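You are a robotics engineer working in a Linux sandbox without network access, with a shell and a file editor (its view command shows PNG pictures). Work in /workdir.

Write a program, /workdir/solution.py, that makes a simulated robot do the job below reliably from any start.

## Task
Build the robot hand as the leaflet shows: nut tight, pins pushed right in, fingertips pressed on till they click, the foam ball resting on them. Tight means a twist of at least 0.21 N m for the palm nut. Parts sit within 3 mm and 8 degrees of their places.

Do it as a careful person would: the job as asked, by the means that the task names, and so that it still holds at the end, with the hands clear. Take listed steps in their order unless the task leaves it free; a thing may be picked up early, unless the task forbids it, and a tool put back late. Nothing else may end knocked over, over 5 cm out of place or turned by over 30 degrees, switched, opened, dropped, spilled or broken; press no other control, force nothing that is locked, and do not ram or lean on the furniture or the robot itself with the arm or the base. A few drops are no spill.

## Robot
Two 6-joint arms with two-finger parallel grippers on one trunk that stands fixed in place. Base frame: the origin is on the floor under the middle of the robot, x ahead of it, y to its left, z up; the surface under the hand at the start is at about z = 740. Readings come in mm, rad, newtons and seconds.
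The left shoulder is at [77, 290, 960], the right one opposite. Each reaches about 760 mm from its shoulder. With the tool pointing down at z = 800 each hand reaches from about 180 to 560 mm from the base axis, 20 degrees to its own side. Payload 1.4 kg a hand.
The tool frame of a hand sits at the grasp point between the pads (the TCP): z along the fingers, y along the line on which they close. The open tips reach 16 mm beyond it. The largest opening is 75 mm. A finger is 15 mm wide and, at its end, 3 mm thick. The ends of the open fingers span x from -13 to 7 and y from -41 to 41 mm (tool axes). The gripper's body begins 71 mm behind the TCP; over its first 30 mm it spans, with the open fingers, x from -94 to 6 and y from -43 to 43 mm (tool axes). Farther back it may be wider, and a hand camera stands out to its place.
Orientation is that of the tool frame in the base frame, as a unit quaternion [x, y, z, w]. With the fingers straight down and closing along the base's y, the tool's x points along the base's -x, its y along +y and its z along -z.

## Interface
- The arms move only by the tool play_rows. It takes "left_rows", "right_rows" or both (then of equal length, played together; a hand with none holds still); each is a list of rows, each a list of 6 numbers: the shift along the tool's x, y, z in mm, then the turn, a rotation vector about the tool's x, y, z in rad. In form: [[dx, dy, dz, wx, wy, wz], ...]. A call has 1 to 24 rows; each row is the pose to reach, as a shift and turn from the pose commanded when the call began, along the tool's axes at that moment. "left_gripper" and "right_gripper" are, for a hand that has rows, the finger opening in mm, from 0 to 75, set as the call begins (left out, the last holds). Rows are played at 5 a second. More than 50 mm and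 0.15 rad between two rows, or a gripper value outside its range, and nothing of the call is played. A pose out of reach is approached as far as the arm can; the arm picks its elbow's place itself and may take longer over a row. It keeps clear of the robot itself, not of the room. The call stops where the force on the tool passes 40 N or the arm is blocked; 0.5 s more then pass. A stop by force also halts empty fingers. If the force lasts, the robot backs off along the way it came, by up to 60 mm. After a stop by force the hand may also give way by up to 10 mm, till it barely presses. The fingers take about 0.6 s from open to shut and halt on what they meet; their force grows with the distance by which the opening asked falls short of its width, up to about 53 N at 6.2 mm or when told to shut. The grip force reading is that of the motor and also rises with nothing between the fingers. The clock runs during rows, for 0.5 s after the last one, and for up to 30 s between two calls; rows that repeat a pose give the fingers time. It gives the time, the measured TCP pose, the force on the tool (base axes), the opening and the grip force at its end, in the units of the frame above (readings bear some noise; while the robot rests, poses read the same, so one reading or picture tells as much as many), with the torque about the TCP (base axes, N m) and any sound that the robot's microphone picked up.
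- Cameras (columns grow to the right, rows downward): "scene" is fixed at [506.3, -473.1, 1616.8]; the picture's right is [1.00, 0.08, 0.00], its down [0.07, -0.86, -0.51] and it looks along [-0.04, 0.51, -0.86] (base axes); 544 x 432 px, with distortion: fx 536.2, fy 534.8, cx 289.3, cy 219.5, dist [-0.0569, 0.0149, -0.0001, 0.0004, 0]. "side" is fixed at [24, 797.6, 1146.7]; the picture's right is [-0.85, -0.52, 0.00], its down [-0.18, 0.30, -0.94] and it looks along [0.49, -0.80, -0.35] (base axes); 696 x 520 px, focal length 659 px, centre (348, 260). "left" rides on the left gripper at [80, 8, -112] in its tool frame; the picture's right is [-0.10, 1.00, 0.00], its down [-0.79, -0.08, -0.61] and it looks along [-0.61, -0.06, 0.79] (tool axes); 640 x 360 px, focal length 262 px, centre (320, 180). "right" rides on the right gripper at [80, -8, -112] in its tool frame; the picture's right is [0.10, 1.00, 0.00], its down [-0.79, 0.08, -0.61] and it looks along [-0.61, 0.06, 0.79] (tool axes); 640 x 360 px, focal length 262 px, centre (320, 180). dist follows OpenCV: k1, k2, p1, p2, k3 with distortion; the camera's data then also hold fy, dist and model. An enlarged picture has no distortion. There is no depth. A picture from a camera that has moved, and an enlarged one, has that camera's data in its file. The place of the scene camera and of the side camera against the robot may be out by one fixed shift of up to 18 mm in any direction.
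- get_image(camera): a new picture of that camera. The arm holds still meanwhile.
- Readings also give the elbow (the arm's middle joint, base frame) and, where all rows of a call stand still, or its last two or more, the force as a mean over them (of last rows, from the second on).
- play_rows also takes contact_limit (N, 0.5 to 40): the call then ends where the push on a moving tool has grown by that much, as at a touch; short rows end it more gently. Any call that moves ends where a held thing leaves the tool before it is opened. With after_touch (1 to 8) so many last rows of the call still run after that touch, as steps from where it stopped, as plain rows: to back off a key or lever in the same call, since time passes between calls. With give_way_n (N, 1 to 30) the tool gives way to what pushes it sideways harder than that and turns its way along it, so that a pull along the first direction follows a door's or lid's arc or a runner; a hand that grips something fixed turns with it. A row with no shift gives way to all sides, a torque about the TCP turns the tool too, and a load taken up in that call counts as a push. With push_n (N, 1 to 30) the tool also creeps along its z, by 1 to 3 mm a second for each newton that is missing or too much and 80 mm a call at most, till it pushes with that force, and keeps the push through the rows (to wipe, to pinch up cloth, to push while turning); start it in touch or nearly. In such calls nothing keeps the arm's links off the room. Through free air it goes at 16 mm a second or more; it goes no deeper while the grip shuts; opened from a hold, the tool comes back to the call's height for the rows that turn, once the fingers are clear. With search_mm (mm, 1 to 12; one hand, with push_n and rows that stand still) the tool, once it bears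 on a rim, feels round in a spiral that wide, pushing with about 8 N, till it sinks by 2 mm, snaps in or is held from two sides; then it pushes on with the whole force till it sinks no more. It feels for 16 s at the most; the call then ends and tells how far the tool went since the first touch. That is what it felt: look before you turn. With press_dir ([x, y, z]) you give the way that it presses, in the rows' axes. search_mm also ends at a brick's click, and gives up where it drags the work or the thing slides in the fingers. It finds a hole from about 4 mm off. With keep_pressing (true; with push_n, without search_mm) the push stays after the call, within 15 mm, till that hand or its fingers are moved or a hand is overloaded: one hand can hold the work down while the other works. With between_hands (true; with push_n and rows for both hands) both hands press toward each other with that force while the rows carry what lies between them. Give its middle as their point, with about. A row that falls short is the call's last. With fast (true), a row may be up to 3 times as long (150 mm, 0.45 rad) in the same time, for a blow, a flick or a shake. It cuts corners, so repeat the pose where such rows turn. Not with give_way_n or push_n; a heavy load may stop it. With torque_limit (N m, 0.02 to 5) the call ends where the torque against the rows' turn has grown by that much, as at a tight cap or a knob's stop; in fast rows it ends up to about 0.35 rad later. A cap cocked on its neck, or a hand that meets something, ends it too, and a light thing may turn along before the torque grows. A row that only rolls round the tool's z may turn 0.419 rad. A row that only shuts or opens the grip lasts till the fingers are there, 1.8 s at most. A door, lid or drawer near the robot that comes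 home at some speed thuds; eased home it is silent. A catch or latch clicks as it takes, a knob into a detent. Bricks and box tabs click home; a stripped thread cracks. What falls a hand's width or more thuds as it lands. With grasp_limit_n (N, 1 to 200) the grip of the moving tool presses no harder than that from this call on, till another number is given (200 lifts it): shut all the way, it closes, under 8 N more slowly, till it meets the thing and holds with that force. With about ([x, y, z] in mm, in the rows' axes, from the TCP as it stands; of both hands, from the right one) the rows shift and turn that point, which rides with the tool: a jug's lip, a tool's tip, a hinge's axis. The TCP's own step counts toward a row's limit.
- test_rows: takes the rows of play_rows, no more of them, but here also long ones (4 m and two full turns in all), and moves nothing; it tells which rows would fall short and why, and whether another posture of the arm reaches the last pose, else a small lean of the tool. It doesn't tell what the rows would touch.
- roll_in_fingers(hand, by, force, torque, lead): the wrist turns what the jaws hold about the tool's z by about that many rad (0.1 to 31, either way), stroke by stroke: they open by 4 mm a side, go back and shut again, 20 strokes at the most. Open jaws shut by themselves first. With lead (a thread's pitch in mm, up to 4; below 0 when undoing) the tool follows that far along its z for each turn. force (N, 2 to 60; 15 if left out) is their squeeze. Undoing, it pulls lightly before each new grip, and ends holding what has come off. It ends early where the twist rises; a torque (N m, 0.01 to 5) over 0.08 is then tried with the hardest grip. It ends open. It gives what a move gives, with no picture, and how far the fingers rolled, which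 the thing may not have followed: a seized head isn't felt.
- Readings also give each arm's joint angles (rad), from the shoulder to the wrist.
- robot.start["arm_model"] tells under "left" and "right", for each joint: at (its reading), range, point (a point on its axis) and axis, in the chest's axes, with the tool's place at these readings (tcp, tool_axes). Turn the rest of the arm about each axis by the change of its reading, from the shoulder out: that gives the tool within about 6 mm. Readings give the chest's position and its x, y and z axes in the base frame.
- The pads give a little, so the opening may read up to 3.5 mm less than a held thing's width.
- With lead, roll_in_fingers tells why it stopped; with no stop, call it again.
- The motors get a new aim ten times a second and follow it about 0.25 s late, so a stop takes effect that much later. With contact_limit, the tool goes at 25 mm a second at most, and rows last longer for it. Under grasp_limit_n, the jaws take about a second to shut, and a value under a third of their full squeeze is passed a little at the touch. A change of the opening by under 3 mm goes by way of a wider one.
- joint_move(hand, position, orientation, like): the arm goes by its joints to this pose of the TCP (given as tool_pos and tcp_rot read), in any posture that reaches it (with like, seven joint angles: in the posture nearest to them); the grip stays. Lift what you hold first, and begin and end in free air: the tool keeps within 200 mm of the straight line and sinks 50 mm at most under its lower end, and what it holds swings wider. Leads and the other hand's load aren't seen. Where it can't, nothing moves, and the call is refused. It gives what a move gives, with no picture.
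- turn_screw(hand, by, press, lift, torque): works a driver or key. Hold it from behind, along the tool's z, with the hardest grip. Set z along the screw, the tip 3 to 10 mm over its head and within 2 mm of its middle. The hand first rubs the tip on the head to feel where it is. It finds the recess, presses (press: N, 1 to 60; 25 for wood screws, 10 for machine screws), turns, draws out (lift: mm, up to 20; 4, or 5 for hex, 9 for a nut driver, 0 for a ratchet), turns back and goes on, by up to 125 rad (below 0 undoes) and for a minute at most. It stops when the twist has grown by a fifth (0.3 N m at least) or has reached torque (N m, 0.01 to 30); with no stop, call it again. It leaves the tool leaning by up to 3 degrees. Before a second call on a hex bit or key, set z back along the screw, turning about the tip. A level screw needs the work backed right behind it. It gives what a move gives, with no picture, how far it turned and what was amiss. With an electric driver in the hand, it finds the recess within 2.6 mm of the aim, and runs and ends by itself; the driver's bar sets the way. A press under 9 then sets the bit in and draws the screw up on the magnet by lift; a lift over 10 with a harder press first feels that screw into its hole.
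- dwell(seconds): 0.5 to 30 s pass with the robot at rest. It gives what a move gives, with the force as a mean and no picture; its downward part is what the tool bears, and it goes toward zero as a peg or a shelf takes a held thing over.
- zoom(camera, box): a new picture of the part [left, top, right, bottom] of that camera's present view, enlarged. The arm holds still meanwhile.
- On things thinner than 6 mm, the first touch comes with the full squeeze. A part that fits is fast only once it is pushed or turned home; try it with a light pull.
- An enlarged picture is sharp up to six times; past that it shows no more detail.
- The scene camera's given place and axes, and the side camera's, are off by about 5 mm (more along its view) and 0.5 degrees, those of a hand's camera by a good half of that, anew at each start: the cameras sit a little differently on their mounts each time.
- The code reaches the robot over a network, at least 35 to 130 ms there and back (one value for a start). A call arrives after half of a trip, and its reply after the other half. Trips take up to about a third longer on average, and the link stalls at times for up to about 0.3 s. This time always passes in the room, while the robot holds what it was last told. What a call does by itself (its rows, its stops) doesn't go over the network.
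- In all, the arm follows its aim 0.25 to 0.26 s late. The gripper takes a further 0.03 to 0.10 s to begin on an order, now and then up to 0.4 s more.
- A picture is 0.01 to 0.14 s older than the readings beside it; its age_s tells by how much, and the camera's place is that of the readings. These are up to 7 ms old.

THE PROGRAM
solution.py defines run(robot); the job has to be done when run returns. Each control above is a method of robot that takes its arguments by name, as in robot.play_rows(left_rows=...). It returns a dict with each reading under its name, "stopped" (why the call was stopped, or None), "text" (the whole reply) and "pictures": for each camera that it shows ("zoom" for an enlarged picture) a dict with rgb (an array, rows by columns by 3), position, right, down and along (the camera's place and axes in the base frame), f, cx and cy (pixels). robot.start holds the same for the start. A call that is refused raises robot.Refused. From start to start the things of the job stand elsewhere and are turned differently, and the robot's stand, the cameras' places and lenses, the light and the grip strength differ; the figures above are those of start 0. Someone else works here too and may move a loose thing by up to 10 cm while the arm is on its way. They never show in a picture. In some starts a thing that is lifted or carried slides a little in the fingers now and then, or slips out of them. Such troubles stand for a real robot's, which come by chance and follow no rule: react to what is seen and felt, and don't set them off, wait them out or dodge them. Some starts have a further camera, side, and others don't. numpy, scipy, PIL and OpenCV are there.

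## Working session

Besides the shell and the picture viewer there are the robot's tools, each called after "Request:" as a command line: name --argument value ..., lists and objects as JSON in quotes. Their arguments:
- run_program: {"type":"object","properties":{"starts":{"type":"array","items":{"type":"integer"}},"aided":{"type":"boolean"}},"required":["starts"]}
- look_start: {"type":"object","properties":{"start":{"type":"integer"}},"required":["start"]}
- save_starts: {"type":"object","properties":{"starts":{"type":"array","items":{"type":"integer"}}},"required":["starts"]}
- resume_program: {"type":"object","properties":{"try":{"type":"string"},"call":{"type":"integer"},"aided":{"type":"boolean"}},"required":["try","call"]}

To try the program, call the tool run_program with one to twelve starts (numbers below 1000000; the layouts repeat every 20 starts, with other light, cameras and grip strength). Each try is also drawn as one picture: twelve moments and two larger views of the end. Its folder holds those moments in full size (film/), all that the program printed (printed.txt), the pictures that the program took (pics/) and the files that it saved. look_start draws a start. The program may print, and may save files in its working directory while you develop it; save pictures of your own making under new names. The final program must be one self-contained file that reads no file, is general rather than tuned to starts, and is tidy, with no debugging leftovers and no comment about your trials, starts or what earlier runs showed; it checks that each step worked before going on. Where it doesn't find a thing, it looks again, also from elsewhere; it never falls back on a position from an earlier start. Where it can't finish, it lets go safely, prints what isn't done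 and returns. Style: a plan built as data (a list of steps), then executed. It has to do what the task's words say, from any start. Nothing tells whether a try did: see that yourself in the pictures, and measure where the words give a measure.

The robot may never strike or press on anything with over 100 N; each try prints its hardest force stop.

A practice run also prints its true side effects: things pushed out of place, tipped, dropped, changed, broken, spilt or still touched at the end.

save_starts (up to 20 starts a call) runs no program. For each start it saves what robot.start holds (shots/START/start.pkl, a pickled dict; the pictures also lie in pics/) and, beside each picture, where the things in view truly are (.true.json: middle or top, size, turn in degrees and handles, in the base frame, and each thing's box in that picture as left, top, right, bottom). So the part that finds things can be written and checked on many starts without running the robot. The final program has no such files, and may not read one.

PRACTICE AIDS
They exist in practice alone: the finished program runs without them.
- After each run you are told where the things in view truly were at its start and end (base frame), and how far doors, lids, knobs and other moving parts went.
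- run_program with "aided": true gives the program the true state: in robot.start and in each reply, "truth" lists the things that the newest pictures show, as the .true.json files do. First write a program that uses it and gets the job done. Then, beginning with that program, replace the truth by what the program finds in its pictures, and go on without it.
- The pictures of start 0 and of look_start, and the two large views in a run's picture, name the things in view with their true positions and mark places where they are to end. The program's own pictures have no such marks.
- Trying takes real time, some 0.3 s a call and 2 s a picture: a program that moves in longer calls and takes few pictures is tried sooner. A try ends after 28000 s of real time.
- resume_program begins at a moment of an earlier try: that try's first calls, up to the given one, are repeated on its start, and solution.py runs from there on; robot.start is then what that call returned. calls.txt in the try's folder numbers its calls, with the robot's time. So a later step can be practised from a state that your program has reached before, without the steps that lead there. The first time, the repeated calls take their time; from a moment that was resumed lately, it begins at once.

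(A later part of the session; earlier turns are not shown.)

```bash
cd /workdir; cat src/c_parts.py src/d_fit.py
```

```text
# ---------------------------------------------------------------- the parts and the gripper

DOWN = pose(np.diag([-1.0, 1, -1]))
JAW_TIP = 14.9


def base_shape():
    cup = Shape().tube(13.2, 16.5, 30, 46).rings((13.2, 46), (16.5, 46.9), (16.5, 30)).flank((16.5, 30), (16.5, 46.9))
    shape = Shape().round((61, 0), (61, 12), sides=24).rings((61, 11.5), (61, 1.3))
    shape.round((45.85, 12), (45.85, 27.8), (43.7, 30), sides=24).flank((45.85, 12), (45.85, 27.8))
    shape.rings((45.85, 12), (45.85, 27.8)).around(Shape().add(cup, shift(23)))
    shape.around(Shape().add(Shape().rings((1.12, 13.5)), turn(EZ * 30 * DEG) @ shift(54)), 6)
    return shape.lathe((4, 30), (4, 91.7)).rings((2.96, 92.9))


def motor_shape():
    shape = Shape().lathe((13, 0.55), (13, 41.35)).lathe((2.95, 42.1), (2.95, 47.7), (1.8, 49))
    return shape.rings((13, 0.55), (13.27, 20.8), (13.27, 27), (13, 29.8), (13, 41.35), (2.95, 42.1), (1.8, 49))


def plate_shape():
    half, thick, top = 14.5, 7.2, 30.8
    arm = Shape().solid(corners((0, 67), (-half, half), (0, thick))).solid(corners((39, 67), (-half, half), (thick, top)))
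    for z in (0, thick):
        arm.line((11, -half, z), (67, -half, z), (67, half, z), (11, half, z))
    for x, y, _ in corners((39, 67), (-half, half), (0,)):
        arm.line((x, y, thick), (x, y, top))
    for box in (((39, 67), (-half, half), (top,)), ((43.7, 62.3), (-7.35, 7.35), (top,))):
        arm.line(*corners(*box)[[0, 1, 3, 2]], closed=True)
    arm.add(Shape().rings((3.9, thick)), shift(23)).add(Shape().rings((3.7, half)), shift(53, 0, 21) @ turn(EX * 90 * DEG))
    return Shape().around(arm).rings((4.35, thick))


def nut_shape():
    return Shape().lathe((14, 3), (14, 13.5)).round((8, 0), (8, 3)).rings((14, 3), (13.9, 13.5), (4.3, 14))


def finger_shape():
    outline = np.array([(7.46, 0), (7.46, 27.4), (22.06, 57.3), (-22.84, 87.24), (-39.33, 87.24), (-39.33, 79.7),
                        (5.73, 53.4), (-7.46, 26), (-7.46, 0)])
    faces = [np.insert(outline, 1, y, axis=1) for y in (-7, 7)]
    shape = Shape().line(*faces[0], closed=True).line(*faces[1], closed=True)
    for a, b in zip(*faces):
        shape.line(a, b)
    for link in ([0, 1, 7, 8], [1, 2, 6, 7], [2, 3, 4, 5, 6]):
        shape.solid(np.vstack([face[link] for face in faces]))
    shape.add(Shape().lathe((2.83, 87.24), (2.83, 95)).rings((2.83, 87.24), (1.83, 96)), shift(-31.2))
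    return shape.add(Shape().rings((6.08, -7.3), (6.08, 7.3)), shift(12.6, 0, 55.7) @ turn(EX * 90 * DEG))


def pin_shape():
    ends = [circle(9.15, z, (30 + 60 * np.arange(6)) * DEG) for z in (0, 16)]
    shape = Shape().solid(np.vstack(ends)).line(*ends[0], closed=True).line(*ends[1], closed=True)
    for a, b in zip(*ends):
        shape.line(a, b)
    return shape.lathe((1.4, -28), (2.75, -26.5), (2.75, 0)).rings((1.4, -28))


def dome(radius, z, first=0.0):
    angles = np.linspace(first, 1.52, round(radius))
    return zip(radius * np.cos(angles), z + radius * np.sin(angles))


def jaw_shape():
    inner = [(5.49, 0, JAW_TIP), (5.8, 0, 0.8), (6.03, 3.22, -51.4)]
    outer = [(5.49, 2.97, JAW_TIP), (5.99, 7.56, -12.4), (6.07, 21.63, -46.1)]
    rear = [(-6.18, 0, JAW_TIP), (-26.7, 0.5, -9.4), (-45.6, 2.1, -29.4)]
    shape = Shape().line(*outer).line(outer[0], inner[0], *rear)
    shape.solid(inner[:2] + outer[:2] + rear[:2] + [(-6.18, 2.97, JAW_TIP), (-26.7, 6, -9.4)])
    shape.solid(inner[1:] + outer[1:] + rear[1:] + [(-45.6, 14, -29.4), (-26.7, 6, -9.4), (-45.6, 21.6, -51.4)])
    return shape.solid([rear[2], (-45.6, 14, -29.4), inner[2], outer[2], *corners((-94, 6), (3.3, 21.6), (-62, -71))])


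JAW, MIRROR = jaw_shape(), np.diag([1.0, -1, 1, 1])


def jaws(opening):
    return Shape().add(JAW, shift(0, opening / 2)).add(JAW, shift(0, -opening / 2) @ MIRROR)


def gripper(opening):
    """The jaws, their body, the camera on its stick and the wrist."""
    shape = jaws(opening).solid(corners((-94, 6), (-44, 44), (-101, -71)))
    shape.solid(corners((66, 94), (-22, 22), (-128, -98))).solid(corners((0, 80), (-16, 16), (-125, -100)))
    return shape.add(Shape().round((42, -101), (42, -200), sides=8), shift(-44))


@dataclass(eq=False)
class Grasp:
    """The tool's pose in the part's frame, the part's width there, and how little the grasp is liked."""
    tool: np.ndarray
    width: float
    cost: float


def grasps(place, width, leans=(0, 15, 30, 45, 60, -15, -30, -45), cost=0.0):
    """Grasps from above a place, leaning about the jaws' line; the jaws' lowest corner is level with it."""
    found = []
    for lean in np.array(leans) * DEG:
        rise = 5.9 * (np.cos(lean) + abs(np.sin(lean)))
        tool = place @ shift(z=rise) @ turn(-EY * lean) @ DOWN @ shift(z=5.9 - JAW_TIP)
        found.append(Grasp(tool, width, cost + lean ** 2))
    return found


@dataclass(eq=False)
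class Kind:
    """A sort of part. It enters its seat along its own -z and first meets it depth mm from home."""
    name: str
    shape: Shape
    fold: int
    depth: float
    grasps: list
    rests: tuple = (EYE,)
    squeeze: float = 200.0
    weight: float = 0.0

    def __post_init__(self):
        points = self.shape.points()
        self.middle = (points.min(0) + points.max(0)) / 2 * (1 if self.fold == 1 else EZ)
        self.radius = np.linalg.norm(points - self.middle, axis=1).max()
        self.turns = np.array([turn(EZ * 2 * np.pi * k / self.fold) for k in range(self.fold)])
        self.skin = self.shape.skin()


QUARTER, FLAT = turn(EZ * 90 * DEG), turn(-EY * 90 * DEG)
BASE = Kind("wrist base", base_shape(), 3, 0, grasps(shift(z=60), 8, (0, 15, 30, 45)), weight=13)
MOTOR = Kind("motor", motor_shape(), 24, 17, grasps(shift(z=21), 26), weight=1)
PLATE = Kind("palm plate", plate_shape(), 3, 21,
             [g for k in (1, 3) for g in grasps(shift(53, 0, 11) @ turn(EZ * k * 90 * DEG), 28)], weight=2)
NUT = Kind("palm nut", nut_shape(), 24, 14, grasps(shift(z=3), 28))
FINGER = Kind("finger", finger_shape(), 1, 24, grasps(shift(z=54), 14) + grasps(shift(z=54) @ turn(EZ * np.pi), 14))
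PIN = Kind("pin", pin_shape(), 6, 28, [g for k in (0, 1) for g in grasps(
    inv(FLAT) @ shift(-9, 0, -5.5) @ turn(EZ * k * np.pi), 18.3)], rests=(shift(z=7.9) @ FLAT,))
TIP = Kind("fingertip", Shape().lathe((8, 0), *dome(8, 12.8)).rings((8, 0)), 24, 9, grasps(shift(z=3), 16))
BALL = Kind("foam ball", Shape().lathe(*dome(25, 25, -1.52)), 24, 9, grasps(shift(z=15), 50), squeeze=8)
HOLDER = Shape().solid(corners((-13, 13), (-13, 13), (-1, 21)))


# ---------------------------------------------------------------- fitting models to pictures

class View:
    """A picture without distortion and the pose of its camera (x right, y down, z ahead)."""

    def __init__(self, picture, T=None):
        rgb = np.ascontiguousarray(picture["rgb"], np.uint8)
        self.f, self.centre = picture["f"], np.array([picture["cx"], picture["cy"]]) - 0.5
        if picture.get("dist") is not None:
            lens = np.array([[self.f, 0, self.centre[0]], [0, self.f, self.centre[1]], [0, 0, 1]])
            given = lens.copy()
            given[1, 1] = picture.get("fy", self.f)
            rgb = cv2.undistort(rgb, given, np.asarray(picture["dist"], float), None, lens)
        self.rgb, self.size = rgb, np.array(rgb.shape[1::-1])
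        self.T = camera_pose(picture) if T is None else T
        logs = cv2.GaussianBlur(np.sqrt(rgb.astype(np.float32) + 8), (0, 0), 0.7)
        self.tones = logs @ np.float32([[0.33, 0.9, -0.4], [0.33, -0.9, -0.4], [0.33, 0, 0.8]])

    def project(self, points):
        local = carry(inv(self.T), points)
        return self.centre + self.f * local[..., :2] / np.maximum(local[..., 2:], 1)

    def holds(self, pixels, border=2):
        return ((pixels > border) & (pixels < self.size - 1 - border)).all(-1)

    def scale(self, point):
        """Pixels to the millimetre at a point."""
        return self.f / max(carry(inv(self.T), point)[2], 1)

    def on_level(self, pixels, z):
        """Where the rays of these pixels meet a level plane."""
        flat = (np.asarray(pixels, float) - self.centre) / self.f
        rays = flat @ self.T[:3, :2].T + self.T[:3, 2]
        return self.T[:3, 3] + rays * (z - self.T[2, 3]) / np.minimum(rays[..., 2:], -1e-3)


def camera_pose(picture):
    axes = np.c_[picture["right"], picture["down"], picture["along"]]
    return pose(Rotation.from_matrix(axes).as_matrix(), picture["position"])


def sample(image, pixels):
    return cv2.remap(image, np.float32(pixels), None, cv2.INTER_LINEAR, borderMode=cv2.BORDER_REPLICATE)


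class Trace:
    """The edges of a shape that a view should show, and the steps of colour found across them."""

    def __init__(self, view, shape, T, screens=(), most=420):
        eye = view.T[:3, 3]
        own_eye = carry(inv(T), eye)
        points, tangents, curves = shape.outline(own_eye)
        keep = np.flatnonzero(view.holds(view.project(carry(T, points))))
        stride = max(len(keep) / (1.7 * most), 1.5 / view.scale(T[:3, 3]), 1)
        keep = keep[(np.arange(int(len(keep) / stride)) * stride).astype(int)]
        for screen in screens:
            keep = keep[~screen.hides(carry(T, points[keep]), eye, 0.3)]
        keep = keep[~shape.hides(points[keep], own_eye)]
        self.view, self.kept, self.points, self.curves = view, keep, points[keep], curves[keep]
        self.pixels = view.project(carry(T, self.points))
        along = unit(view.project(carry(T, self.points + 0.1 * tangents[keep])) - self.pixels)
        self.normals = along[:, ::-1] * (1, -1)
        self.steps = self.strengths = None

    def seek(self, reach):
        """Finds the few strongest steps of colour within reach (pixels) across each edge point."""
        offsets = np.arange(-int(reach) - 2, int(reach) + 3)
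        lines = self.pixels[:, None] + offsets[:, None] * self.normals[:, None]
        along = self.normals[:, None, ::-1] * (1.3, -1.3)
        tones = sum(sample(self.view.tones, lines + k * along) for k in (-1, 0, 1)) / 3
        slope = np.linalg.norm(tones[:, 2:] - tones[:, :-2], axis=2)
        before, here, after = slope[:, :-2], slope[:, 1:-1], slope[:, 2:]
        peaks = np.where((here > before) & (here >= after), here, 0)
        places = offsets[2:-2] + 0.5 * (after - before) / np.maximum(2 * here - before - after, 1e-6)
        best = np.argsort(-peaks, axis=1)[:, :4]
        peaks = np.take_along_axis(peaks, best, 1)
        self.steps = np.where(peaks > 0, np.take_along_axis(places, best, 1), 0)
        self.strengths = peaks ** 2 / (peaks ** 2 + 0.5 ** 2) * np.sqrt(peaks / np.maximum(peaks[:, :1], 1e-6))

    def misses(self, T, blur):
        """How far each edge point lies from its likeliest step (pixels), and the trust in that."""
        moved = ((self.view.project(carry(T, self.points)) - self.pixels) * self.normals).sum(1)
        apart = self.steps - moved[:, None]
        trust = self.strengths * np.exp(-0.5 * (apart / blur) ** 2)
        sharp = trust ** 2 + 1e-30
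        return (apart * sharp).sum(1) / sharp.sum(1), trust.max(1)

    def slopes(self, T):
        """How the edge points move across their edges with a shift and turn along the shape's axes."""
        M = inv(self.view.T) @ T
        local = carry(M, self.points)
        across = np.c_[self.normals, -(self.normals * local[:, :2]).sum(1) / local[:, 2]]
        across = (across * self.view.f / local[:, 2:]) @ M[:3, :3]
        return np.c_[across, np.cross(self.points, across)]

    def equations(self, T, blur):
        """Normal equations for the pose. Each curve may lie a little off as a whole, as chamfers do."""
        miss, trust = self.misses(T, blur)
        rows = np.c_[self.slopes(T), miss]
        weights = trust / (0.6 * blur) ** 2
        system = rows.T @ (rows * weights[:, None])
        member = (self.curves == np.unique(self.curves)[:, None]) * weights
        sums, bias = member @ rows, 0.1 * self.view.scale(T[:3, 3]) + 0.1
        system -= sums.T @ (sums / (member.sum(1) + bias ** -2)[:, None])
        return system[:6, :6], system[:6, 6]


@dataclass
class Fit:
    T: np.ndarray
    doubt: np.ndarray
    score: float = 0.0
    count: int = 0


def doubt(T, frame, shifts, turns):
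    """The covariance of a pose that is known within these mm and degrees along a frame's axes."""
    M = inv(T) @ frame
    R = M[:3, :3]
    spans = np.block([[R, np.cross(M[:3, 3], R.T).T], [np.zeros((3, 3)), R]])
    spans = spans * np.r_[np.ones(3) * shifts, np.ones(3) * turns * DEG]
    return spans @ spans.T


def refine(sights, shape, prior, start=None, reach=2.5):
    """Draws a pose on to the edges in some (view, screens) pairs, from up to reach mm away."""
    T, weight = prior.T if start is None else start, np.linalg.inv(prior.doubt)
    total, traces = weight, []
    for share in (1, 0.45, 0.2):
        traces = [Trace(view, shape, T, screens) for view, screens in sights]
        traces = [trace for trace in traces if len(trace.points) > 8]
        if not traces:
            return Fit(prior.T, prior.doubt)
        spans = [max(3.0, share * reach * trace.view.scale(T[:3, 3])) for trace in traces]
        for trace, span in zip(traces, spans):
            trace.seek(1.3 * span)
        for narrowing in (0.7, 0.6, 0.5, 0.4, 0.33):
            total, pull = weight.copy(), weight @ to_row(inv(T) @ prior.T)
            for trace, span in zip(traces, spans):
                more, more_pull = trace.equations(T, narrowing * span)
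                total, pull = total + more, pull + more_pull
            T = T @ from_row(np.linalg.solve(total, pull))
    trust = np.concatenate([t.misses(T, max(1.0, 0.3 * t.view.scale(T[:3, 3])))[1] for t in traces])
    return Fit(T, np.linalg.inv(total), float(trust.mean()), len(trust))


def slide(view, shape, guesses, screens=(), reach=20.0, grain=1.0, level=False):
    """Slides each guessed pose across the picture to where its edges match best; the best comes first."""
    middle = shape.points().mean(0)
    centre = carry(guesses[0], middle)
    shrink = min(1.0, 1 / (grain * view.scale(centre)))
    span = max(2, round(reach * view.scale(centre) * shrink))
    tones = cv2.resize(view.tones, None, fx=shrink, fy=shrink, interpolation=cv2.INTER_AREA)
    dx, dy = (cv2.Sobel(tones, cv2.CV_32F, *order, scale=0.25) for order in ((1, 0), (0, 1)))
    xx, xy, yy = ((a * b) @ np.ones(3, np.float32) for a, b in ((dx, dx), (dx, dy), (dy, dy)))
    maps = []
    for angle in np.arange(8) * np.pi / 8:
        c, s = float(np.cos(angle)), float(np.sin(angle))
        share = (c * c * xx + 2 * c * s * xy + s * s * yy) / (xx + yy + 0.6)
        maps.append(np.pad(cv2.GaussianBlur(share * share, (0, 0), 0.6), span + 1, constant_values=0.1))
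    found = []
    for T in guesses:
        trace = Trace(view, shape, T, screens, most=220)
        if len(trace.points) < 12:
            continue
        bins = np.round(heading(trace.normals.T) * 8 / np.pi).astype(int) % 8
        cells = np.round((trace.pixels + 0.5) * shrink - 0.5).astype(int)
        votes = sum(maps[b][v + 1:v + 2 * span + 2, u + 1:u + 2 * span + 2] for b, (u, v) in zip(bins, cells))
        v, u = np.unravel_index(votes.argmax(), votes.shape)
        move, here = np.array([u - span, v - span]) / shrink, carry(T, middle)
        there = (view.on_level(view.project(here) + move, here[2]) if level
                 else here + view.T[:3, :2] @ move / view.scale(here))
        found.append((votes.max() / len(bins), shift(*(there - here)) @ T))
    return [T for _, T in sorted(found, key=lambda pair: -pair[0])]
```

```bash
cd /workdir; cat src/e_arm.py src/g_reach.py
```

```text
# ---------------------------------------------------------------- one arm and its camera

NO_LOAD = np.zeros(6)


class Setback(Exception):
    """Something went wrong that a fresh attempt may put right."""


def wrench(force=(0, 0, 0), torque=(0, 0, 0)):
    return np.r_[force, torque].astype(float)


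def zoom_box(picture, T, centre, radius):
    """The part of a camera's picture that shows a ball of this radius."""
    height, width = picture["rgb"].shape[:2]
    x, y, depth = carry(inv(T), centre)
    scale = picture["f"] / max(depth, 30)
    half = np.array([width / height, 1]) * np.clip(radius * scale, height / 12, height / 2)
    middle = np.clip([picture["cx"] + x * scale, picture["cy"] + y * scale], half, (width, height) - half)
    return [int(round(value)) for value in (*(middle - half), *(middle + half))]


class Arm:
    """Moves in true poses. The errors are the joints' zeros, their sag, and the shift and tilt of the foot."""
    SPRINGS = np.array([80, 80, 80, 10, 10, 10.0])
    USUAL = np.r_[np.zeros(6), 0, 0.015, 0.01, 0.07, 0.05, 0, np.zeros(6)]
    SCATTER = np.r_[np.full(6, 0.06), 0, 0.02, 0.02, 0.04, 0.04, 0, 10, 10, 5, 0.012, 0.012, 0]

    def __init__(self, robot, side):
        self.robot, self.side, self.lens = robot, side, robot.start["pictures"][side]
        self.chain = Chain(robot.start["arm_model"][side], np.array(robot.start["chest position"]))
        self.errors, self.sightings = self.USUAL, []
        self.note(robot.start)
        self.sent, self.goal, self.lead, self.opening = self.read, self.T, np.zeros(6), 75.0
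        self.mounts = [to_row(inv(self.read) @ camera_pose(self.lens))]
        self.camera = from_row(self.mounts[0])
        self.held, self.grip, self.load = None, None, NO_LOAD

    def note(self, reply):
        self.reply = reply
        self.read = pose(Rotation.from_quat(reply[f"{self.side}_tcp_rot"]).as_matrix(), reply[f"{self.side}_tool_pos"])
        self.width = reply[f"{self.side}_grip_width"]

    @property
    def q(self):
        q = self.chain.inverse(self.read)
        return np.array(self.reply[f"{self.side}_joint angles"])[Chain.USED] if np.isnan(q).any() else q

    @property
    def T(self):
        return self.true(self.q)

    def _footing(self, errors):
        return shift(*self.chain.points[0]) @ from_row(errors[12:]) @ shift(*-self.chain.points[0])

    def _levers(self, q):
        return -self.chain.jacobian(q, (-44, 0, -110))[2]

    def true(self, q):
        """Where the tool is when the joints read q."""
        return self._footing(self.errors) @ self.chain.forward(q + self.errors[:6] + self.errors[6:12] * self._levers(q))

    def rough_joints(self, poses):
        return self.chain.inverse(inv(self._footing(self.errors)) @ poses) - self.errors[:6]

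    def slack(self, poses):
        return self.chain.slack(self.rough_joints(poses))

    def joints(self, T):
        """What the joints read when the tool is at T."""
        q = self.rough_joints(T)
        if np.isnan(q).any():
            raise Setback(f"out of the {self.side} arm's reach")
        return q - self.errors[6:12] * self._levers(q)

    def learn(self, T):
        """Takes in that the tool truly is at T now."""
        self.sightings.append((self.q, self._levers(self.q), inv(T)))

        def misses(shares):
            errors = self.USUAL + shares * self.SCATTER
            footing = self._footing(errors)
            rows = [to_row(back @ footing @ self.chain.forward(q + errors[:6] + errors[6:12] * levers))
                    for q, levers, back in self.sightings]
            return np.r_[np.ravel(rows / np.repeat([0.5, 0.0025], 3)), shares]

        self.errors = self.USUAL + least_squares(misses, np.zeros(18), method="lm").x * self.SCATTER
        self.goal = self.true(self.chain.inverse(self.sent) - self.lead)

    def play(self, path, opening=None, **options):
        """Plays a path of joint angles. Any stop but one on torque is a setback."""
        poses, last = [], self.sent
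        for q in path:
            T = self.chain.forward(q)
            count = int(max(np.divide(gap(last, T), (48, 0.145)))) + 1
            poses += [blend(last, T, (k + 1) / count) for k in range(count)]
            last = T
        if opening is not None:
            self.opening = options[f"{self.side}_gripper"] = float(np.clip(opening, 0, 75))
        for chunk in np.array_split(poses or [self.sent], max(1, -(-len(poses) // 24))):
            rows = [to_row(inv(self.sent) @ T).tolist() for T in chunk]
            self.note(self.robot.play_rows(**{f"{self.side}_rows": rows}, **options))
            self.sent = chunk[-1]
            if self.reply["stopped"] or "out of reach" in self.reply["text"]:
                self.sent, self.goal, self.lead, self.load = self.read, self.T, np.zeros(6), NO_LOAD
                if "torque_limit" not in options:
                    raise Setback(f"the {self.side} arm {self.reply['stopped'] or 'fell short'}")
                return

    def set_jaws(self, opening, squeeze=200.0):
        self.play([], opening, grasp_limit_n=squeeze)

    def strain(self, q, load):
        """How far the soft joints have to be led to bear a force and torque at the TCP."""
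        return self.chain.jacobian(q).T @ load / self.SPRINGS if load.any() else 0.0

    def follow(self, poses, load=None, **options):
        """Goes through true poses, a row each, while the load that the tool bears changes to load."""
        loads = np.linspace(self.load, self.load if load is None else load, len(poses) + 1)[1:]
        path = [q + self.lead + self.strain(q, part) for q, part in zip(map(self.joints, poses), loads)]
        self.goal, self.load = poses[-1], loads[-1]
        self.play(path, **options)

    def glide(self, T, step=12.0, rows=1, **options):
        """Goes in a straight line, at most step mm a row."""
        count = max(rows, int(max(np.divide(gap(self.goal, T), (step, step / 120)))) + 1)
        self.follow([blend(self.goal, T, (k + 1) / count) for k in range(count)], **options)

    def settle(self, T, within=1.0, step=12.0):
        """Goes to T and leads the joints against their friction till the readings agree."""
        if T is not self.goal:
            self.glide(T, step)
        for _ in range(3):
            if gap(self.T, T)[0] < within:
                break
            self.lead = np.clip(self.lead + 0.7 * (self.joints(T) - self.q), -0.03, 0.03)
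            self.follow([T])

    def sweep(self, path, opening=None):
        """Travels along a path of joint angles."""
        self.lead, self.goal = np.zeros(6), self.true(path[-1])
        self.play([q + self.strain(q, self.load) for q in path], opening)

    def look(self, centre=None, radius=None):
        """A view from the hand, enlarged round a point if one is given."""
        if centre is None:
            picture = self.robot.get_image(camera=self.side)["pictures"][self.side]
        else:
            box = zoom_box(self.lens, self.T @ self.camera, centre, radius)
            picture = self.robot.zoom(camera=self.side, box=box)["pictures"]["zoom"]
        self.note(self.reply)
        self.mounts.append(to_row(inv(self.read) @ camera_pose(picture)))
        self.read = camera_pose(picture) @ inv(from_row(np.median(self.mounts[:9], axis=0)))
        return View(picture, self.T @ self.camera)

    def find_camera(self):
        """Measures how the camera sits on the gripper from the jaws' outlines."""
        fit = Fit(EYE, doubt(EYE, self.camera, 2.5, 0.2))
        for opening in (75, 45, 15):
            self.set_jaws(opening)
            view, shape = self.look(self.T[:3, 3], 32), jaws(self.width)
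            view.T = self.camera
            start = fit.T if fit.count else slide(view, shape, [EYE], reach=8)[0]
            fit = refine([(view, ())], shape, fit, start)
        self.camera = inv(fit.T) @ self.camera


# ---------------------------------------------------------------- reach, room and routes

FAR = 30.0


def room(arm, shape, T, cloud):
    """The free space, up to FAR, between a cloud of balls and the arm with this shape at its tool."""
    local, points = carry(inv(T), cloud[:, :3]), shape.points()
    pad = FAR + cloud[:, 3:]
    near = ((local > points.min(0) - pad) & (local < points.max(0) + pad)).all(1)
    free = (shape.distance(local[near]) - cloud[near, 3]).min() if near.any() else FAR
    high = cloud[cloud[:, 2] > TABLE + 90]
    links = arm.chain.links(arm.rough_joints(T))
    elbow, knuckle = (carry(links[j], arm.chain.points[j]) for j in (2, 3))
    along = np.clip((high[:, :3] - knuckle) @ unit(elbow - knuckle), 0, arm.chain.fore)
    beside = np.linalg.norm(high[:, :3] - knuckle - np.outer(along, unit(elbow - knuckle)), axis=1) - high[:, 3]
    above = carry(T, points[points[:, 2] < -40])[:, 2].min() - TABLE
    return min(FAR, free, above, beside.min(initial=np.inf) - 45)


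@dataclass
class Hold:
    """An arm that has a part, at one of its like poses, in a grasp."""
    arm: Arm
    grasp: Grasp
    T: np.ndarray
    opening: float
    cost: float


def efforts(ways, poses, out):
    """How awkward each (arm, grasp) is with a part at each pose, coming and going along out."""
    table = []
    for arm, grasp in ways:
        tools = poses @ grasp.tool
        q = arm.rough_joints(tools)
        tools[..., :3, 3] += out
        slack = np.minimum(arm.chain.slack(q), arm.slack(tools))
        bend = ((q - (arm.chain.low + arm.chain.high) / 2)[..., 4:] ** 2) @ (0.2, 0.03)
        square = np.abs((tools[..., :3, 1] * unit(out)).sum(-1)) < 0.2
        cost = grasp.cost / 2 + 8 * np.maximum(0.25 - slack, 0) ** 2 + bend
        table.append(np.where(square & (slack > 0.03), cost, np.inf))
    return np.array(table)


class Site:
    """The holds on a part at any of some poses, for each (arm, grasp)."""

    def __init__(self, ways, poses, out, cloud):
        self.ways, self.poses, self.out, self.cloud = ways, poses, out, cloud
        self.efforts, self.known = efforts(ways, poses, out), {}

    def best(self, way):
        """The best hold of a way that leaves room, or None."""
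        if way not in self.known:
            self.known[way] = None
            for k in np.argsort(self.efforts[way]):
                if self.efforts[way, k] < self.cost(way):
                    self._try(way, k)
        return self.known[way]

    def cost(self, way):
        return self.best(way).cost if self.best(way) else np.inf

    def _try(self, way, k):
        arm, grasp = self.ways[way]
        for play, penalty in ((20, 0), (9, 0.15)):
            shape, free = gripper(grasp.width + play), FAR
            for share in (0, 0.25, 0.55, 1):
                if free > 1:
                    free = min(free, room(arm, shape, shift(*self.out * share) @ self.poses[k] @ grasp.tool, self.cloud))
            cost = self.efforts[way, k] + penalty + 0.03 * max(7 - free, 0) ** 2
            if free > 1 and cost < self.cost(way):
                self.known[way] = Hold(arm, grasp, self.poses[k], grasp.width + play, cost)
            if free > 5:
                break


def transfer(source, target):
    """The least cost of taking a part from one site to another in one grasp, and the two holds."""
    bounds = source.efforts.min(1) + target.efforts.min(1)
    found = np.inf, None, None
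    for way in np.argsort(bounds):
        if bounds[way] < found[0] and source.best(way) and source.cost(way) + target.cost(way) < found[0]:
            found = source.cost(way) + target.cost(way), source.best(way), target.best(way)
    return found


def relay(source, target, stops, extra):
    """The like for a way over one of the stops, where the grasp or the arm changes; gives the first leg."""
    between = efforts(source.ways, stops, source.out).min(2)
    bounds = extra + sum((between.T + [site.cost(way) for way in range(len(site.ways))]).min(1) for site in (source, target))
    found = np.inf, None, None
    for tries, k in enumerate(np.argsort(bounds)[:60]):
        if bounds[k] + 0.02 * tries >= found[0]:
            break
        stop = Site(source.ways, stops[k], source.out, source.cloud)
        first, take, leave = transfer(source, stop)
        if first + transfer(stop, target)[0] + extra[k] < found[0]:
            found = first + transfer(stop, target)[0] + extra[k], take, leave
    return found


def paced(arm, stops, step):
    """Rows of joint angles through the stops, gentle at both ends."""
    fine = np.vstack([np.linspace(a, b, 8, endpoint=False) for a, b in zip(stops, stops[1:])] + [stops[-1]])
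    poses = [arm.chain.forward(q) for q in fine]
    marks = np.cumsum([0] + [max(np.divide(gap(a, b), (step, 0.14))) + 1e-6 for a, b in zip(poses, poses[1:])])
    speeds = np.r_[0.4, 0.8, np.ones(max(0, int(marks[-1] - 1.5))), 0.8, 0.4, 0.1]
    wanted = np.cumsum(speeds) / speeds.sum() * marks[-1]
    return np.array([np.interp(wanted, marks, angles) for angles in fine.T]).T


def route(arm, goal, shape, cloud, step=36.0):
    """A path of joint angles to goal that keeps clear: straight, or higher and nearer to the arm's foot."""
    ends = [arm.goal, goal]
    end_room = [room(arm, shape, T, cloud) for T in ends]

    def raised(T, rise, draw):
        inward = np.r_[unit(arm.chain.foot - T[:2, 3]), 0]
        for more in range(0, 200, 15):
            moved = shift(*inward * (draw + more)) @ shift(z=rise) @ T
            if arm.slack(moved) > 0:
                return moved
        return T

    def shortfall(T):
        wanted = min(20, *(free - 1.5 + 0.1 * gap(T, end)[0] for free, end in zip(end_room, ends)))
        return max(0.0, wanted - room(arm, shape, T, cloud))

    top = max(T[2, 3] for T in ends)
    detours = sorted(((rise, draw) for rise in (0, 40, 80, 130, 190) for draw in (0, 70, 150, 230)), key=sum)
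    tried = []
    for rise, draw in detours:
        sides = [[raised(T, share * (top + rise - T[2, 3]), drawn) for share, drawn in ((0.7, 0), (1, draw))] for T in ends]
        stops = [arm.joints(T) for T in (ends[0], *sides[0], *sides[1][::-1], goal)]
        lack = max(shortfall(arm.true(q)) for q in paced(arm, stops, 18.0))
        tried.append((lack, stops))
        if lack == 0:
            break
    lack, stops = min(tried, key=lambda pair: pair[0])
    if lack > 14:
        raise Setback(f"no clear way for the {arm.side} arm")
    return paced(arm, stops, step)
```

```bash
cd /workdir; cat src/h_bench.py src/i_work.py; cat tools/put.py tools/dev.py tools/devlib.py; cat solution.py
```

```text
# ---------------------------------------------------------------- what lies on the table

GOOD = 0.45


@dataclass(eq=False)
class Part:
    """A thing and its pose. Once it is built in, it has a seat on a host."""
    kind: Kind
    T: np.ndarray
    host: "Part" = None
    seat: np.ndarray = None

    @property
    def centre(self):
        return carry(self.T, self.kind.middle)


class Bench:
    """Keeps the places of the parts and of the things round them, and measures them with the hands' cameras."""

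    def __init__(self):
        self.parts, self.fixtures = [], np.zeros((0, 4))

    @property
    def built(self):
        return [p for p in self.parts if p.host or p.kind is BASE]

    def cloud(self, *without):
        skins = [np.c_[carry(p.T, p.kind.skin), np.full(len(p.kind.skin), 0.0 if p.host or p.kind is BASE else 2.0)]
                 for p in self.parts if p not in without]
        return np.vstack([self.fixtures, *skins])

    def screens(self, view, centre, radius, *without):
        """The shapes of the parts that may stand before a ball of this radius."""
        eye = view.T[:3, 3]
        found = []
        for part in self.parts:
            along = np.clip((part.centre - centre) @ unit(eye - centre), 0, None)
            apart = np.linalg.norm(part.centre - centre - along * unit(eye - centre))
            if part not in without and apart < radius + part.kind.radius:
                found.append(Shape().add(part.kind.shape, part.T))
            if part.kind is FINGER and not part.host and part.T[2, 2] > 0.9 and part.T[2, 3] < TABLE + 14:
                found.append(Shape().add(HOLDER, part.T))
        return found

    def move(self, part, T):
        """Gives a part a new pose; what is built together moves together."""
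        change = T @ inv(part.T)
        for other in self.built if part in self.built else [part]:
            other.T = change @ other.T

    def measure(self, arm, view, part, prior, reach=2.5, guesses=None):
        """Fits a part, with all that sits on it, to a view from a hand."""
        guests = [p for p in self.parts if p.host is part]
        shape = Shape().add(part.kind.shape)
        for guest in guests:
            shape.add(guest.kind.shape, guest.seat)
        screens = self.screens(view, carry(prior.T, part.kind.middle), part.kind.radius, part, *guests)
        screens.append(Shape().add(jaws(arm.width), arm.T))
        fits = [refine([(view, screens)], shape, prior)]
        if reach > 2.5:
            grain = 0.5 + part.kind.radius / 100
            starts = slide(view, shape, guesses or [prior.T], screens, reach, grain, level=part is not arm.held)
            fits += [refine([(view, screens)], shape, prior, start, 3 * grain) for start in starts[:2]]
        return max(fits, key=lambda fit: fit.score)


# ---------------------------------------------------------------- handling

HOVER = 65.0
THREAD, PITCH, TIGHT = 8.0, 1.25, 0.3
LOOKS = ((0, 0, 0), (0, 85, 0), (30, 50, 25), (40, 0, 0), (30, -50, -25), (0, -85, 0), (-25, 0, 0))


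def nearest_like(kind, T, near):
    """Of the poses of a part that look like T, the one that is turned least from near."""
    spin = heading((inv(T) @ near)[:3, 0])
    return T @ turn(EZ * (spin if kind.fold >= 6 else spin - wrap(spin, 2 * np.pi / kind.fold)))


class Worker:
    def __init__(self, robot):
        self.robot, self.bench = robot, Bench()
        self.arms = [Arm(robot, side) for side in ("left", "right")]
        self.out = list(self.arms)

    def travel(self, arm, T, opening=None):
        """Takes an arm to a pose through free air, with the other arm out of the way."""
        for other in self.arms:
            if other is not arm:
                self.park(other)
        if arm not in self.out:
            self.out.append(arm)
        self.fly(arm, T, opening)

    def fly(self, arm, T, opening=None):
        shape = gripper(max(arm.width, opening or 0))
        if arm.held:
            shape.add(arm.held.kind.shape, arm.grip.T)
        arm.sweep(route(arm, T, shape, self.bench.cloud(arm.held)), opening)

    def park(self, arm):
        if arm in self.out:
            aside = np.sign(arm.chain.foot[1]) * 80 * DEG
            self.fly(arm, standing(*arm.chain.foot, aside, TABLE + 290) @ shift(220) @ turn(-EY * 25 * DEG) @ DOWN)
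            self.out.remove(arm)

    def viewpoint(self, arm, centre, distance, pitch=0, roll=0, lean=0):
        """A pose from which the hand's camera sees a point past the jaws, leaning more if it is far."""
        cloud, sight = self.bench.cloud(), unit((0, -0.34, 1))
        for more in range(14):
            T = turn(EZ * heading(centre[:2] - arm.chain.foot)) @ turn(-EY * (pitch + 4 * more) * DEG)
            T = T @ turn(EX * lean * DEG) @ DOWN @ turn(EZ * roll * DEG)
            T = shift(*centre) @ T @ shift(*-carry(arm.camera, sight * (distance + 8 * more)))
            if arm.slack(T) > 0.03 and room(arm, gripper(75), T, cloud) >= FAR:
                return T
        return None

    def calibrate(self, arm, base):
        """Learns an arm's errors by looking at the wrist base from several sides."""
        for look in LOOKS:
            known = len(arm.sightings)
            T = self.viewpoint(arm, base.centre, 230 if known > 1 else 280, *look)
            if T is None:
                continue
            self.travel(arm, T, 75)
            reach = (60, 40, 25)[min(known, 2)]
            view = arm.look(base.centre, 60 + reach)
            eye = view.T[:3, 3]
            seen = carry(slide(view, BASE.shape, [base.T], reach=reach, grain=2)[0], BASE.middle)
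            T = shift(*eye) @ swing(base.centre - eye, seen - eye) @ shift(*-eye) @ base.T
            guesses = [T @ turn(EZ * yaw * DEG) for yaw in (0, 4, -4, 8, -8)]
            fit = self.bench.measure(arm, view, base, Fit(T, doubt(T, T, 15, 6)), 10, guesses)
            for _ in range(2):
                fit = self.bench.measure(arm, view, base, Fit(fit.T, doubt(T, T, 15, 6)))
            if fit.score > GOOD:
                arm.learn(base.T @ inv(fit.T) @ arm.T)

    def sight(self, arm, part, known=None):
        """Measures a part where it rests, from afresh or adding to an earlier fit."""
        level = shift(*part.centre)
        view = arm.look(part.centre, part.kind.radius + (6 if known else 22))
        if known:
            return self.bench.measure(arm, view, part, Fit(part.T, known.doubt + doubt(part.T, level, 0.5, 0.3)), 4)
        guesses = [level @ turn(EZ * yaw * DEG) @ inv(level) @ part.T for yaw in (0, 5, -5)]
        prior = Fit(part.T, doubt(part.T, level, (15, 15, 3), (1, 1, 10)))
        return self.bench.measure(arm, view, part, prior, 22, guesses)

    def pick(self, part, hold):
        arm, grasp = hold.arm, hold.grasp
        part.T = hold.T
        self.travel(arm, shift(z=HOVER) @ part.T @ grasp.tool, hold.opening)
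        fit = None
        for height in (18, 0):
            fit = self.sight(arm, part, fit)
            if fit.score < GOOD:
                raise Setback(f"the {part.kind.name} is not where it was")
            self.bench.move(part, fit.T)
            arm.settle(shift(z=height) @ part.T @ grasp.tool, 3 if height else 1.2)
        arm.set_jaws(0, part.kind.squeeze)
        if abs(arm.width - grasp.width) > 4:
            raise Setback(f"the jaws missed the {part.kind.name}")
        grip = inv(arm.T) @ part.T
        pinch = carry(grip @ grasp.tool, (0, 0, 9))
        grip = shift(pinch[0], 0, pinch[2]) @ swing((grip @ grasp.tool)[:3, 1], EY) @ shift(*-pinch) @ grip
        arm.held, arm.grip = part, Fit(grip, doubt(grip, shift(z=9), (0.7, 0.4, 0.7), 0.5))
        arm.glide(shift(z=HOVER) @ arm.goal, load=wrench(EZ * part.kind.weight))

    def gauge(self, arm, host, seat, first):
        """Measures the held part and its host in one picture; gives the pose of the part at home."""
        part, kind = arm.held, arm.held.kind
        part.T = arm.T @ arm.grip.T
        mouth = carry(host.T @ seat @ shift(z=kind.depth), kind.middle)
        view = arm.look((mouth + part.centre) / 2, np.linalg.norm(mouth - part.centre) / 2 + min(kind.radius + 22, 55))
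        play = doubt(arm.grip.T, shift(z=9), (1, 0.2, 1), (0.5, 3, 0.5)) * (1 if first else 0.05)
        held = self.bench.measure(arm, view, part, Fit(part.T, arm.grip.doubt + play), 8 if first else 2.5)
        part.T, arm.grip = held.T, Fit(inv(arm.T) @ held.T, held.doubt)
        prior = Fit(host.T, doubt(host.T, shift(*mouth), 2 if first else 0.7, 0.6 if first else 0.3))
        seen = self.bench.measure(arm, view, host, prior, 8 if first else 2.5)
        if min(held.score, seen.score) < GOOD - 0.1:
            raise Setback(f"the {kind.name} or its seat is not to be seen")
        self.bench.move(host, seen.T)
        return nearest_like(kind, host.T @ seat, part.T)

    def offer(self, arm, host, seat, home):
        """Brings the held part to just before its seat; gives the tool's pose with the part at home."""
        kind = arm.held.kind
        self.travel(arm, home @ shift(z=kind.depth + 30) @ inv(arm.grip.T))
        home = self.gauge(arm, host, seat, True)
        for _ in range(3):
            arm.settle(home @ shift(z=kind.depth + 5) @ inv(arm.grip.T), step=8)
            home = self.gauge(arm, host, seat, False)
            if np.linalg.norm((inv(home) @ arm.held.T)[:2, 3]) < 1:
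                break
        return home @ inv(arm.grip.T)

    def let_go(self, arm, opening, out):
        part, arm.held = arm.held, None
        part.T = arm.T @ arm.grip.T
        arm.lead = np.zeros(6)
        arm.follow([arm.T] * 2, NO_LOAD)
        arm.set_jaws(opening)
        arm.glide(shift(*out) @ arm.goal)

    def screw(self, arm, tool):
        """Turns the held nut down, stroke by stroke, till it takes a twist of TIGHT more than running free."""
        axis = shift(*(tool @ arm.grip.T)[:3, 3])

        def at(angle, height):
            return shift(z=height) @ axis @ turn(EZ * angle) @ inv(axis) @ tool

        def twist():
            return arm.reply[f"{arm.side}_torque"][2]

        cloud, shape, ends = self.bench.cloud(*self.bench.built, arm.held), gripper(36), []
        for way in (8 * DEG, -8 * DEG):
            end = 0.0
            while arm.slack(at(end + way, 4)) > 0.08 and room(arm, shape, at(end + way, 0), cloud) > 8:
                end += way
            ends.append(end)
        angle, height, idle = 0.0, THREAD, []
        arm.glide(at(0, height), 2.5, load=wrench(-EZ * 3))
        for _ in range(int(1.6 * THREAD / PITCH * 2 * np.pi / max(ends[0] - ends[1], 1)) + 2):
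            stroke = np.linspace(angle, ends[1], int((angle - ends[1]) / 0.14) + 2)
            heights = np.maximum(height - (angle - stroke) * PITCH / (2 * np.pi), 0)
            arm.follow([at(a, h) for a, h in zip(stroke, heights)], wrench(-EZ * 2), torque_limit=0.2)
            height, free = heights[-1], np.median(idle or [0.05])
            if arm.reply["stopped"] or twist() > free + 0.1:
                for _ in range(12):
                    if twist() > free + TIGHT:
                        return
                    further = axis @ turn(-EZ * 3 * DEG) @ inv(axis) @ arm.goal
                    if arm.slack(further) > 0.02:
                        arm.follow([further] * 2)
            else:
                idle.append(twist())
            arm.follow([arm.T], NO_LOAD)
            arm.set_jaws(36)
            angle = heading((arm.T @ inv(at(np.mean(ends), 0)))[:3, 0]) + np.mean(ends)
            arm.follow([at(a, height + 0.5) for a in np.linspace(angle, ends[0], int((ends[0] - angle) / 0.14) + 2)])
            arm.settle(arm.goal, 1.5)
            arm.set_jaws(0)
            angle = ends[0]
        raise Setback("the nut does not get tight")
from devlib import *
def show(arm,T,tag): dlog(tag,(arm.T[:3,3]-T[:3,3]),arm.reply[arm.side+'_wrist_force'],arm.reply[arm.side+'_torque'],arm.width)
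def take(w,kind,host,seat,arms,part=None,allowed=None):
    b=w.bench
    part=part or min((p for p in b.parts if p.kind is kind and not p.host),key=lambda p:p.T[0,3])
    ways=[(a,g) for a in arms for g in allowed or kind.grasps]
    for _ in range(5):
        cl=b.cloud(part); home=host.T@seat; t=time.time()
        src,tg=Site(ways,part.T@kind.turns,EZ*HOVER,cl),Site(ways,home@kind.turns,home[:3,2]*(kind.depth+30),cl)
        cost,a,c=transfer(src,tg); direct=True
        if cost>1.5 and kind is not FINGER:
            G=np.array([(x,y) for x in range(280,500,30) for y in range(-250,400,30)],float); d=np.linalg.norm(G[:,None]-cl[::5,:2],axis=2).min(1); G=G[d>kind.radius+25]
            stops=np.array([standing(*g,y)@kind.rests[0]@kind.turns for g in G for y in (np.arange(12)*30*DEG if kind.fold<24 else [0])])
            r=relay(src,tg,stops,np.zeros(len(stops)))
            if r[0]+1<cost: cost,a,c=r; direct=False
        dlog(kind.name,a.arm.side,direct,round(a.cost,2),round(c.cost,2),kind.grasps.index(a.grasp),round(time.time()-t,1),'s'); arm=a.arm
        try: w.pick(part,a)
        except Setback as e:
            dlog(e); w.robot.get_image(camera='scene')
            ps=[p for p in truth_parts(w.robot.truth) if p.kind is kind]; part.T=min(ps,key=lambda p:gap(p.T,part.T)[0]).T; continue
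        if direct: break
        T=c.T@inv(arm.grip.T); w.travel(arm,shift(z=HOVER)@T); arm.settle(shift(z=6)@T); arm.glide(shift(z=-1.5)@T,3); w.let_go(arm,c.opening,EZ*HOVER)
    dlog('width',arm.width); T=w.offer(arm,host,seat,c.T)
    return part,arm,T,home[:3,2],c
def check(w,arm,part,host,seat):
    b=w.bench; kind=part.kind
    view=arm.look(part.centre,max(45,kind.radius)); g=b.measure(arm,view,host,Fit(host.T,doubt(host.T,host.T,2,.5))); b.move(host,g.T); T=nearest_like(kind,g.T@seat,part.T)
    f=b.measure(arm,view,part,Fit(T,doubt(T,T,(.3,.3,5),(.5,.5,3))),6); part.T=f.T
    dlog(kind.name,'seated',rd(inv(T)@f.T),round(f.score,2))
    part.host,part.seat,part.T=host,seat,host.T@seat
def put(w,kind,host,seat,push,arms,**k):
    part,arm,T,up,c=take(w,kind,host,seat,arms,**k)
    show(arm,T,'before')
    for h in (kind.depth-4,kind.depth/2-3,-2):
        arm.glide(shift(*up*h)@T,step=2.5); show(arm,T,h)
    for F in push:
        arm.glide(arm.goal,rows=3,load=wrench(-up*F)); show(arm,T,f'F{F}')
    w.let_go(arm,c.opening,up*40); check(w,arm,part,host,seat); save(w,kind.name)
    return part
"""development helpers: exec'd after devlib in the same namespace"""
import pickle,time,os
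from PIL import Image
np.set_printoptions(suppress=True,linewidth=200,precision=1)
def truth_parts(truth):
    out=[]
    for t in truth:
        c=t['centre']; n=t['name']; y=t['yaw']*DEG
        if 'base' in n: out.append(Part(BASE,standing(*c[:2],y+90*DEG)))
        elif 'plate' in n: out.append(Part(PLATE,standing(*c[:2],y+90*DEG)@shift(-11.3)))
        elif 'motor' in n: out.append(Part(MOTOR,standing(*c[:2])))
        elif 'nut' in n: out.append(Part(NUT,standing(*c[:2])))
        elif 'robot finger' in n: out.append(Part(FINGER,standing(*c[:2],y,795.4)@turn(-EY*2*DEG)@shift(8.6,0,-47.5)))
        elif 'pin' in n: out.append(Part(PIN,standing(*c[:2],y+90*DEG)@shift(-6)@PIN.rests[0]))
        elif 'fingertip' in n: out.append(Part(TIP,standing(*c[:2])))
        elif 'ball' in n: out.append(Part(BALL,standing(*c[:2])))
    return out
def rd(T):
    r=to_row(T); r[3:]/=DEG; return r
def overlay(view,shape,T,screens,up=1.5):
    im=cv2.resize(view.rgb,None,fx=up,fy=up,interpolation=cv2.INTER_CUBIC)
    tr=Trace(view,shape,T,screens,most=700)
    if len(tr.points):
        tr.seek(4); m,t=tr.misses(T,max(1,0.3*view.scale(T[:3,3])))
        for p,tt in zip(tr.pixels,t): cv2.circle(im,tuple(np.round(((p+.5)*up-.5)*16).astype(int).tolist()),12,(0,255,0) if tt>.3 else (255,0,255),-1,cv2.LINE_AA,4)
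    return im
FITS=[0]; LOGF=[None]
def dlog(*a):
    if LOGF[0] is None: LOGF[0]=open('dev.txt','w',buffering=1)
    print(*a,file=LOGF[0])
_measure=Bench.measure
def measure(self,arm,view,part,prior,*a,**k):
    f=_measure(self,arm,view,part,prior,*a,**k); FITS[0]+=1
    guests=[p for p in self.parts if p.host is part]; shape=Shape().add(part.kind.shape)
    for g in guests: shape.add(g.kind.shape,g.seat)
    scr=self.screens(view,carry(f.T,part.kind.middle),part.kind.radius,part,*guests)+[Shape().add(jaws(arm.width),arm.T)]
    os.makedirs('fit',exist_ok=True); im=overlay(view,shape,f.T,scr); cv2.putText(im,f'{FITS[0]} {f.score:.2f}',(5,25),0,.8,(255,255,0),2); Image.fromarray(im).save(f'fit/{FITS[0]:03d}.jpg',quality=90)
    d=carry(f.T,part.kind.middle)-carry(prior.T,part.kind.middle)
    dlog(f'  fit {FITS[0]} t={arm.reply["clock"]:.0f} {arm.side[0]} {part.kind.name}{"*" if part is arm.held else ""} s={f.score:.2f} n={f.count} d={d} r={rd(f.T@inv(prior.T))[3:]} z={f.T[2,3]-TABLE:.1f} tilt={f.T[:2,2]/DEG}')
    return f
Bench.measure=measure
import copyreg
KINDS_BY_NAME={k.name:k for k in (BASE,MOTOR,PLATE,NUT,FINGER,PIN,TIP,BALL)}
def _kind(n): return KINDS_BY_NAME[n]
copyreg.pickle(Kind,lambda k:(_kind,(k.name,)))
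def _none(): return None
class Counting:
    def __init__(s,robot,n=0): s.r=robot; s.n=n; s.start=robot.start; s.Refused=robot.Refused; s.truth=None
    def __reduce__(s): return (_none,())
    def __getattr__(s,name):
        f=getattr(s.r,name)
        def call(**k):
            s.n+=1; r=f(**k); s.truth=r.get('truth',s.truth)
            extra={a:b for a,b in r.items() if not a.startswith(('left_','right_','chest')) and a not in('stopped','text','clock','pictures','truth','taken') and 'joints allow' not in a and 'of its own' not in a}
            if extra or r.get('stopped'): dlog('   call',s.n,name,r.get('stopped'),extra)
            return r
        return call
def save(w,tag):
    pickle.dump((w,w.robot.n),open(f'state_{w.robot.n}.pkl','wb')); dlog('=== saved',tag,w.robot.n)
def load(robot,path):
    w,n=pickle.load(open('/workdir/runs/'+path,'rb')); w.robot=Counting(robot,n)
    for a in w.arms: a.robot=w.robot
    return w
import glob,os
os.environ.setdefault('OMP_NUM_THREADS','1')
for _f in sorted(glob.glob('/workdir/src/[a-y]_*.py'))+['/workdir/tools/dev.py']:
    exec(compile(open(_f).read(),_f,'exec'))
import sys; sys.path.insert(0,'/workdir/tools')
from put import *
def run(robot):
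    robot=Counting(robot); w=Worker(robot); b=w.bench; b.parts=truth_parts(robot.start['truth']); L,R=w.arms
    base=b.parts[0]; L.find_camera(); R.find_camera(); w.calibrate(R,base); w.calibrate(L,base)
    for k in range(3): put(w,MOTOR,base,turn(EZ*k*THIRD)@shift(23,0,30),(4,),[L])
    plate=put(w,PLATE,base,shift(z=72),(3,),[L])
    part,arm,T,up,c=take(w,NUT,plate,shift(z=7.2),[L],allowed=NUT.grasps[:1]); w.screw(arm,T); show(arm,T,'tight'); w.let_go(arm,36,up*40); check(w,arm,part,plate,shift(z=7.2)); save(w,'nut')
    seats=[turn(EZ*k*THIRD)@shift(53,0,7.2) for k in range(3)]; fingers=[]
    ways=[(a,g) for a in w.arms for g in FINGER.grasps]; fs=[p for p in b.parts if p.kind is FINGER]; import itertools
    C=np.array([[transfer(Site(ways,p.T[None],EZ*HOVER,b.cloud(p)),Site(ways,(plate.T@s)[None],EZ*54,b.cloud(p)))[0] for p in fs] for s in seats]); dlog(C)
    perm=min(itertools.permutations(range(3)),key=lambda p:np.minimum(C,9)[[0,1,2],list(p)].sum())
    ks=[k for k in range(3) if np.isfinite(C[k,perm[k]])]
    for k in ks: fingers.append(put(w,FINGER,plate,seats[k],(4,8,12,0,-4,3),w.arms,part=fs[perm[k]]))
    for k in ks: put(w,PIN,plate,turn(EZ*k*THIRD)@shift(53,-14.5,21)@turn(EX*90*DEG),(2,4,6,8),w.arms)
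    for f in fingers: put(w,TIP,f,shift(-31.2,0,87.24),(3,6,9,12,15,18),w.arms)
    put(w,BALL,plate,shift(z=107),(),w.arms)
```

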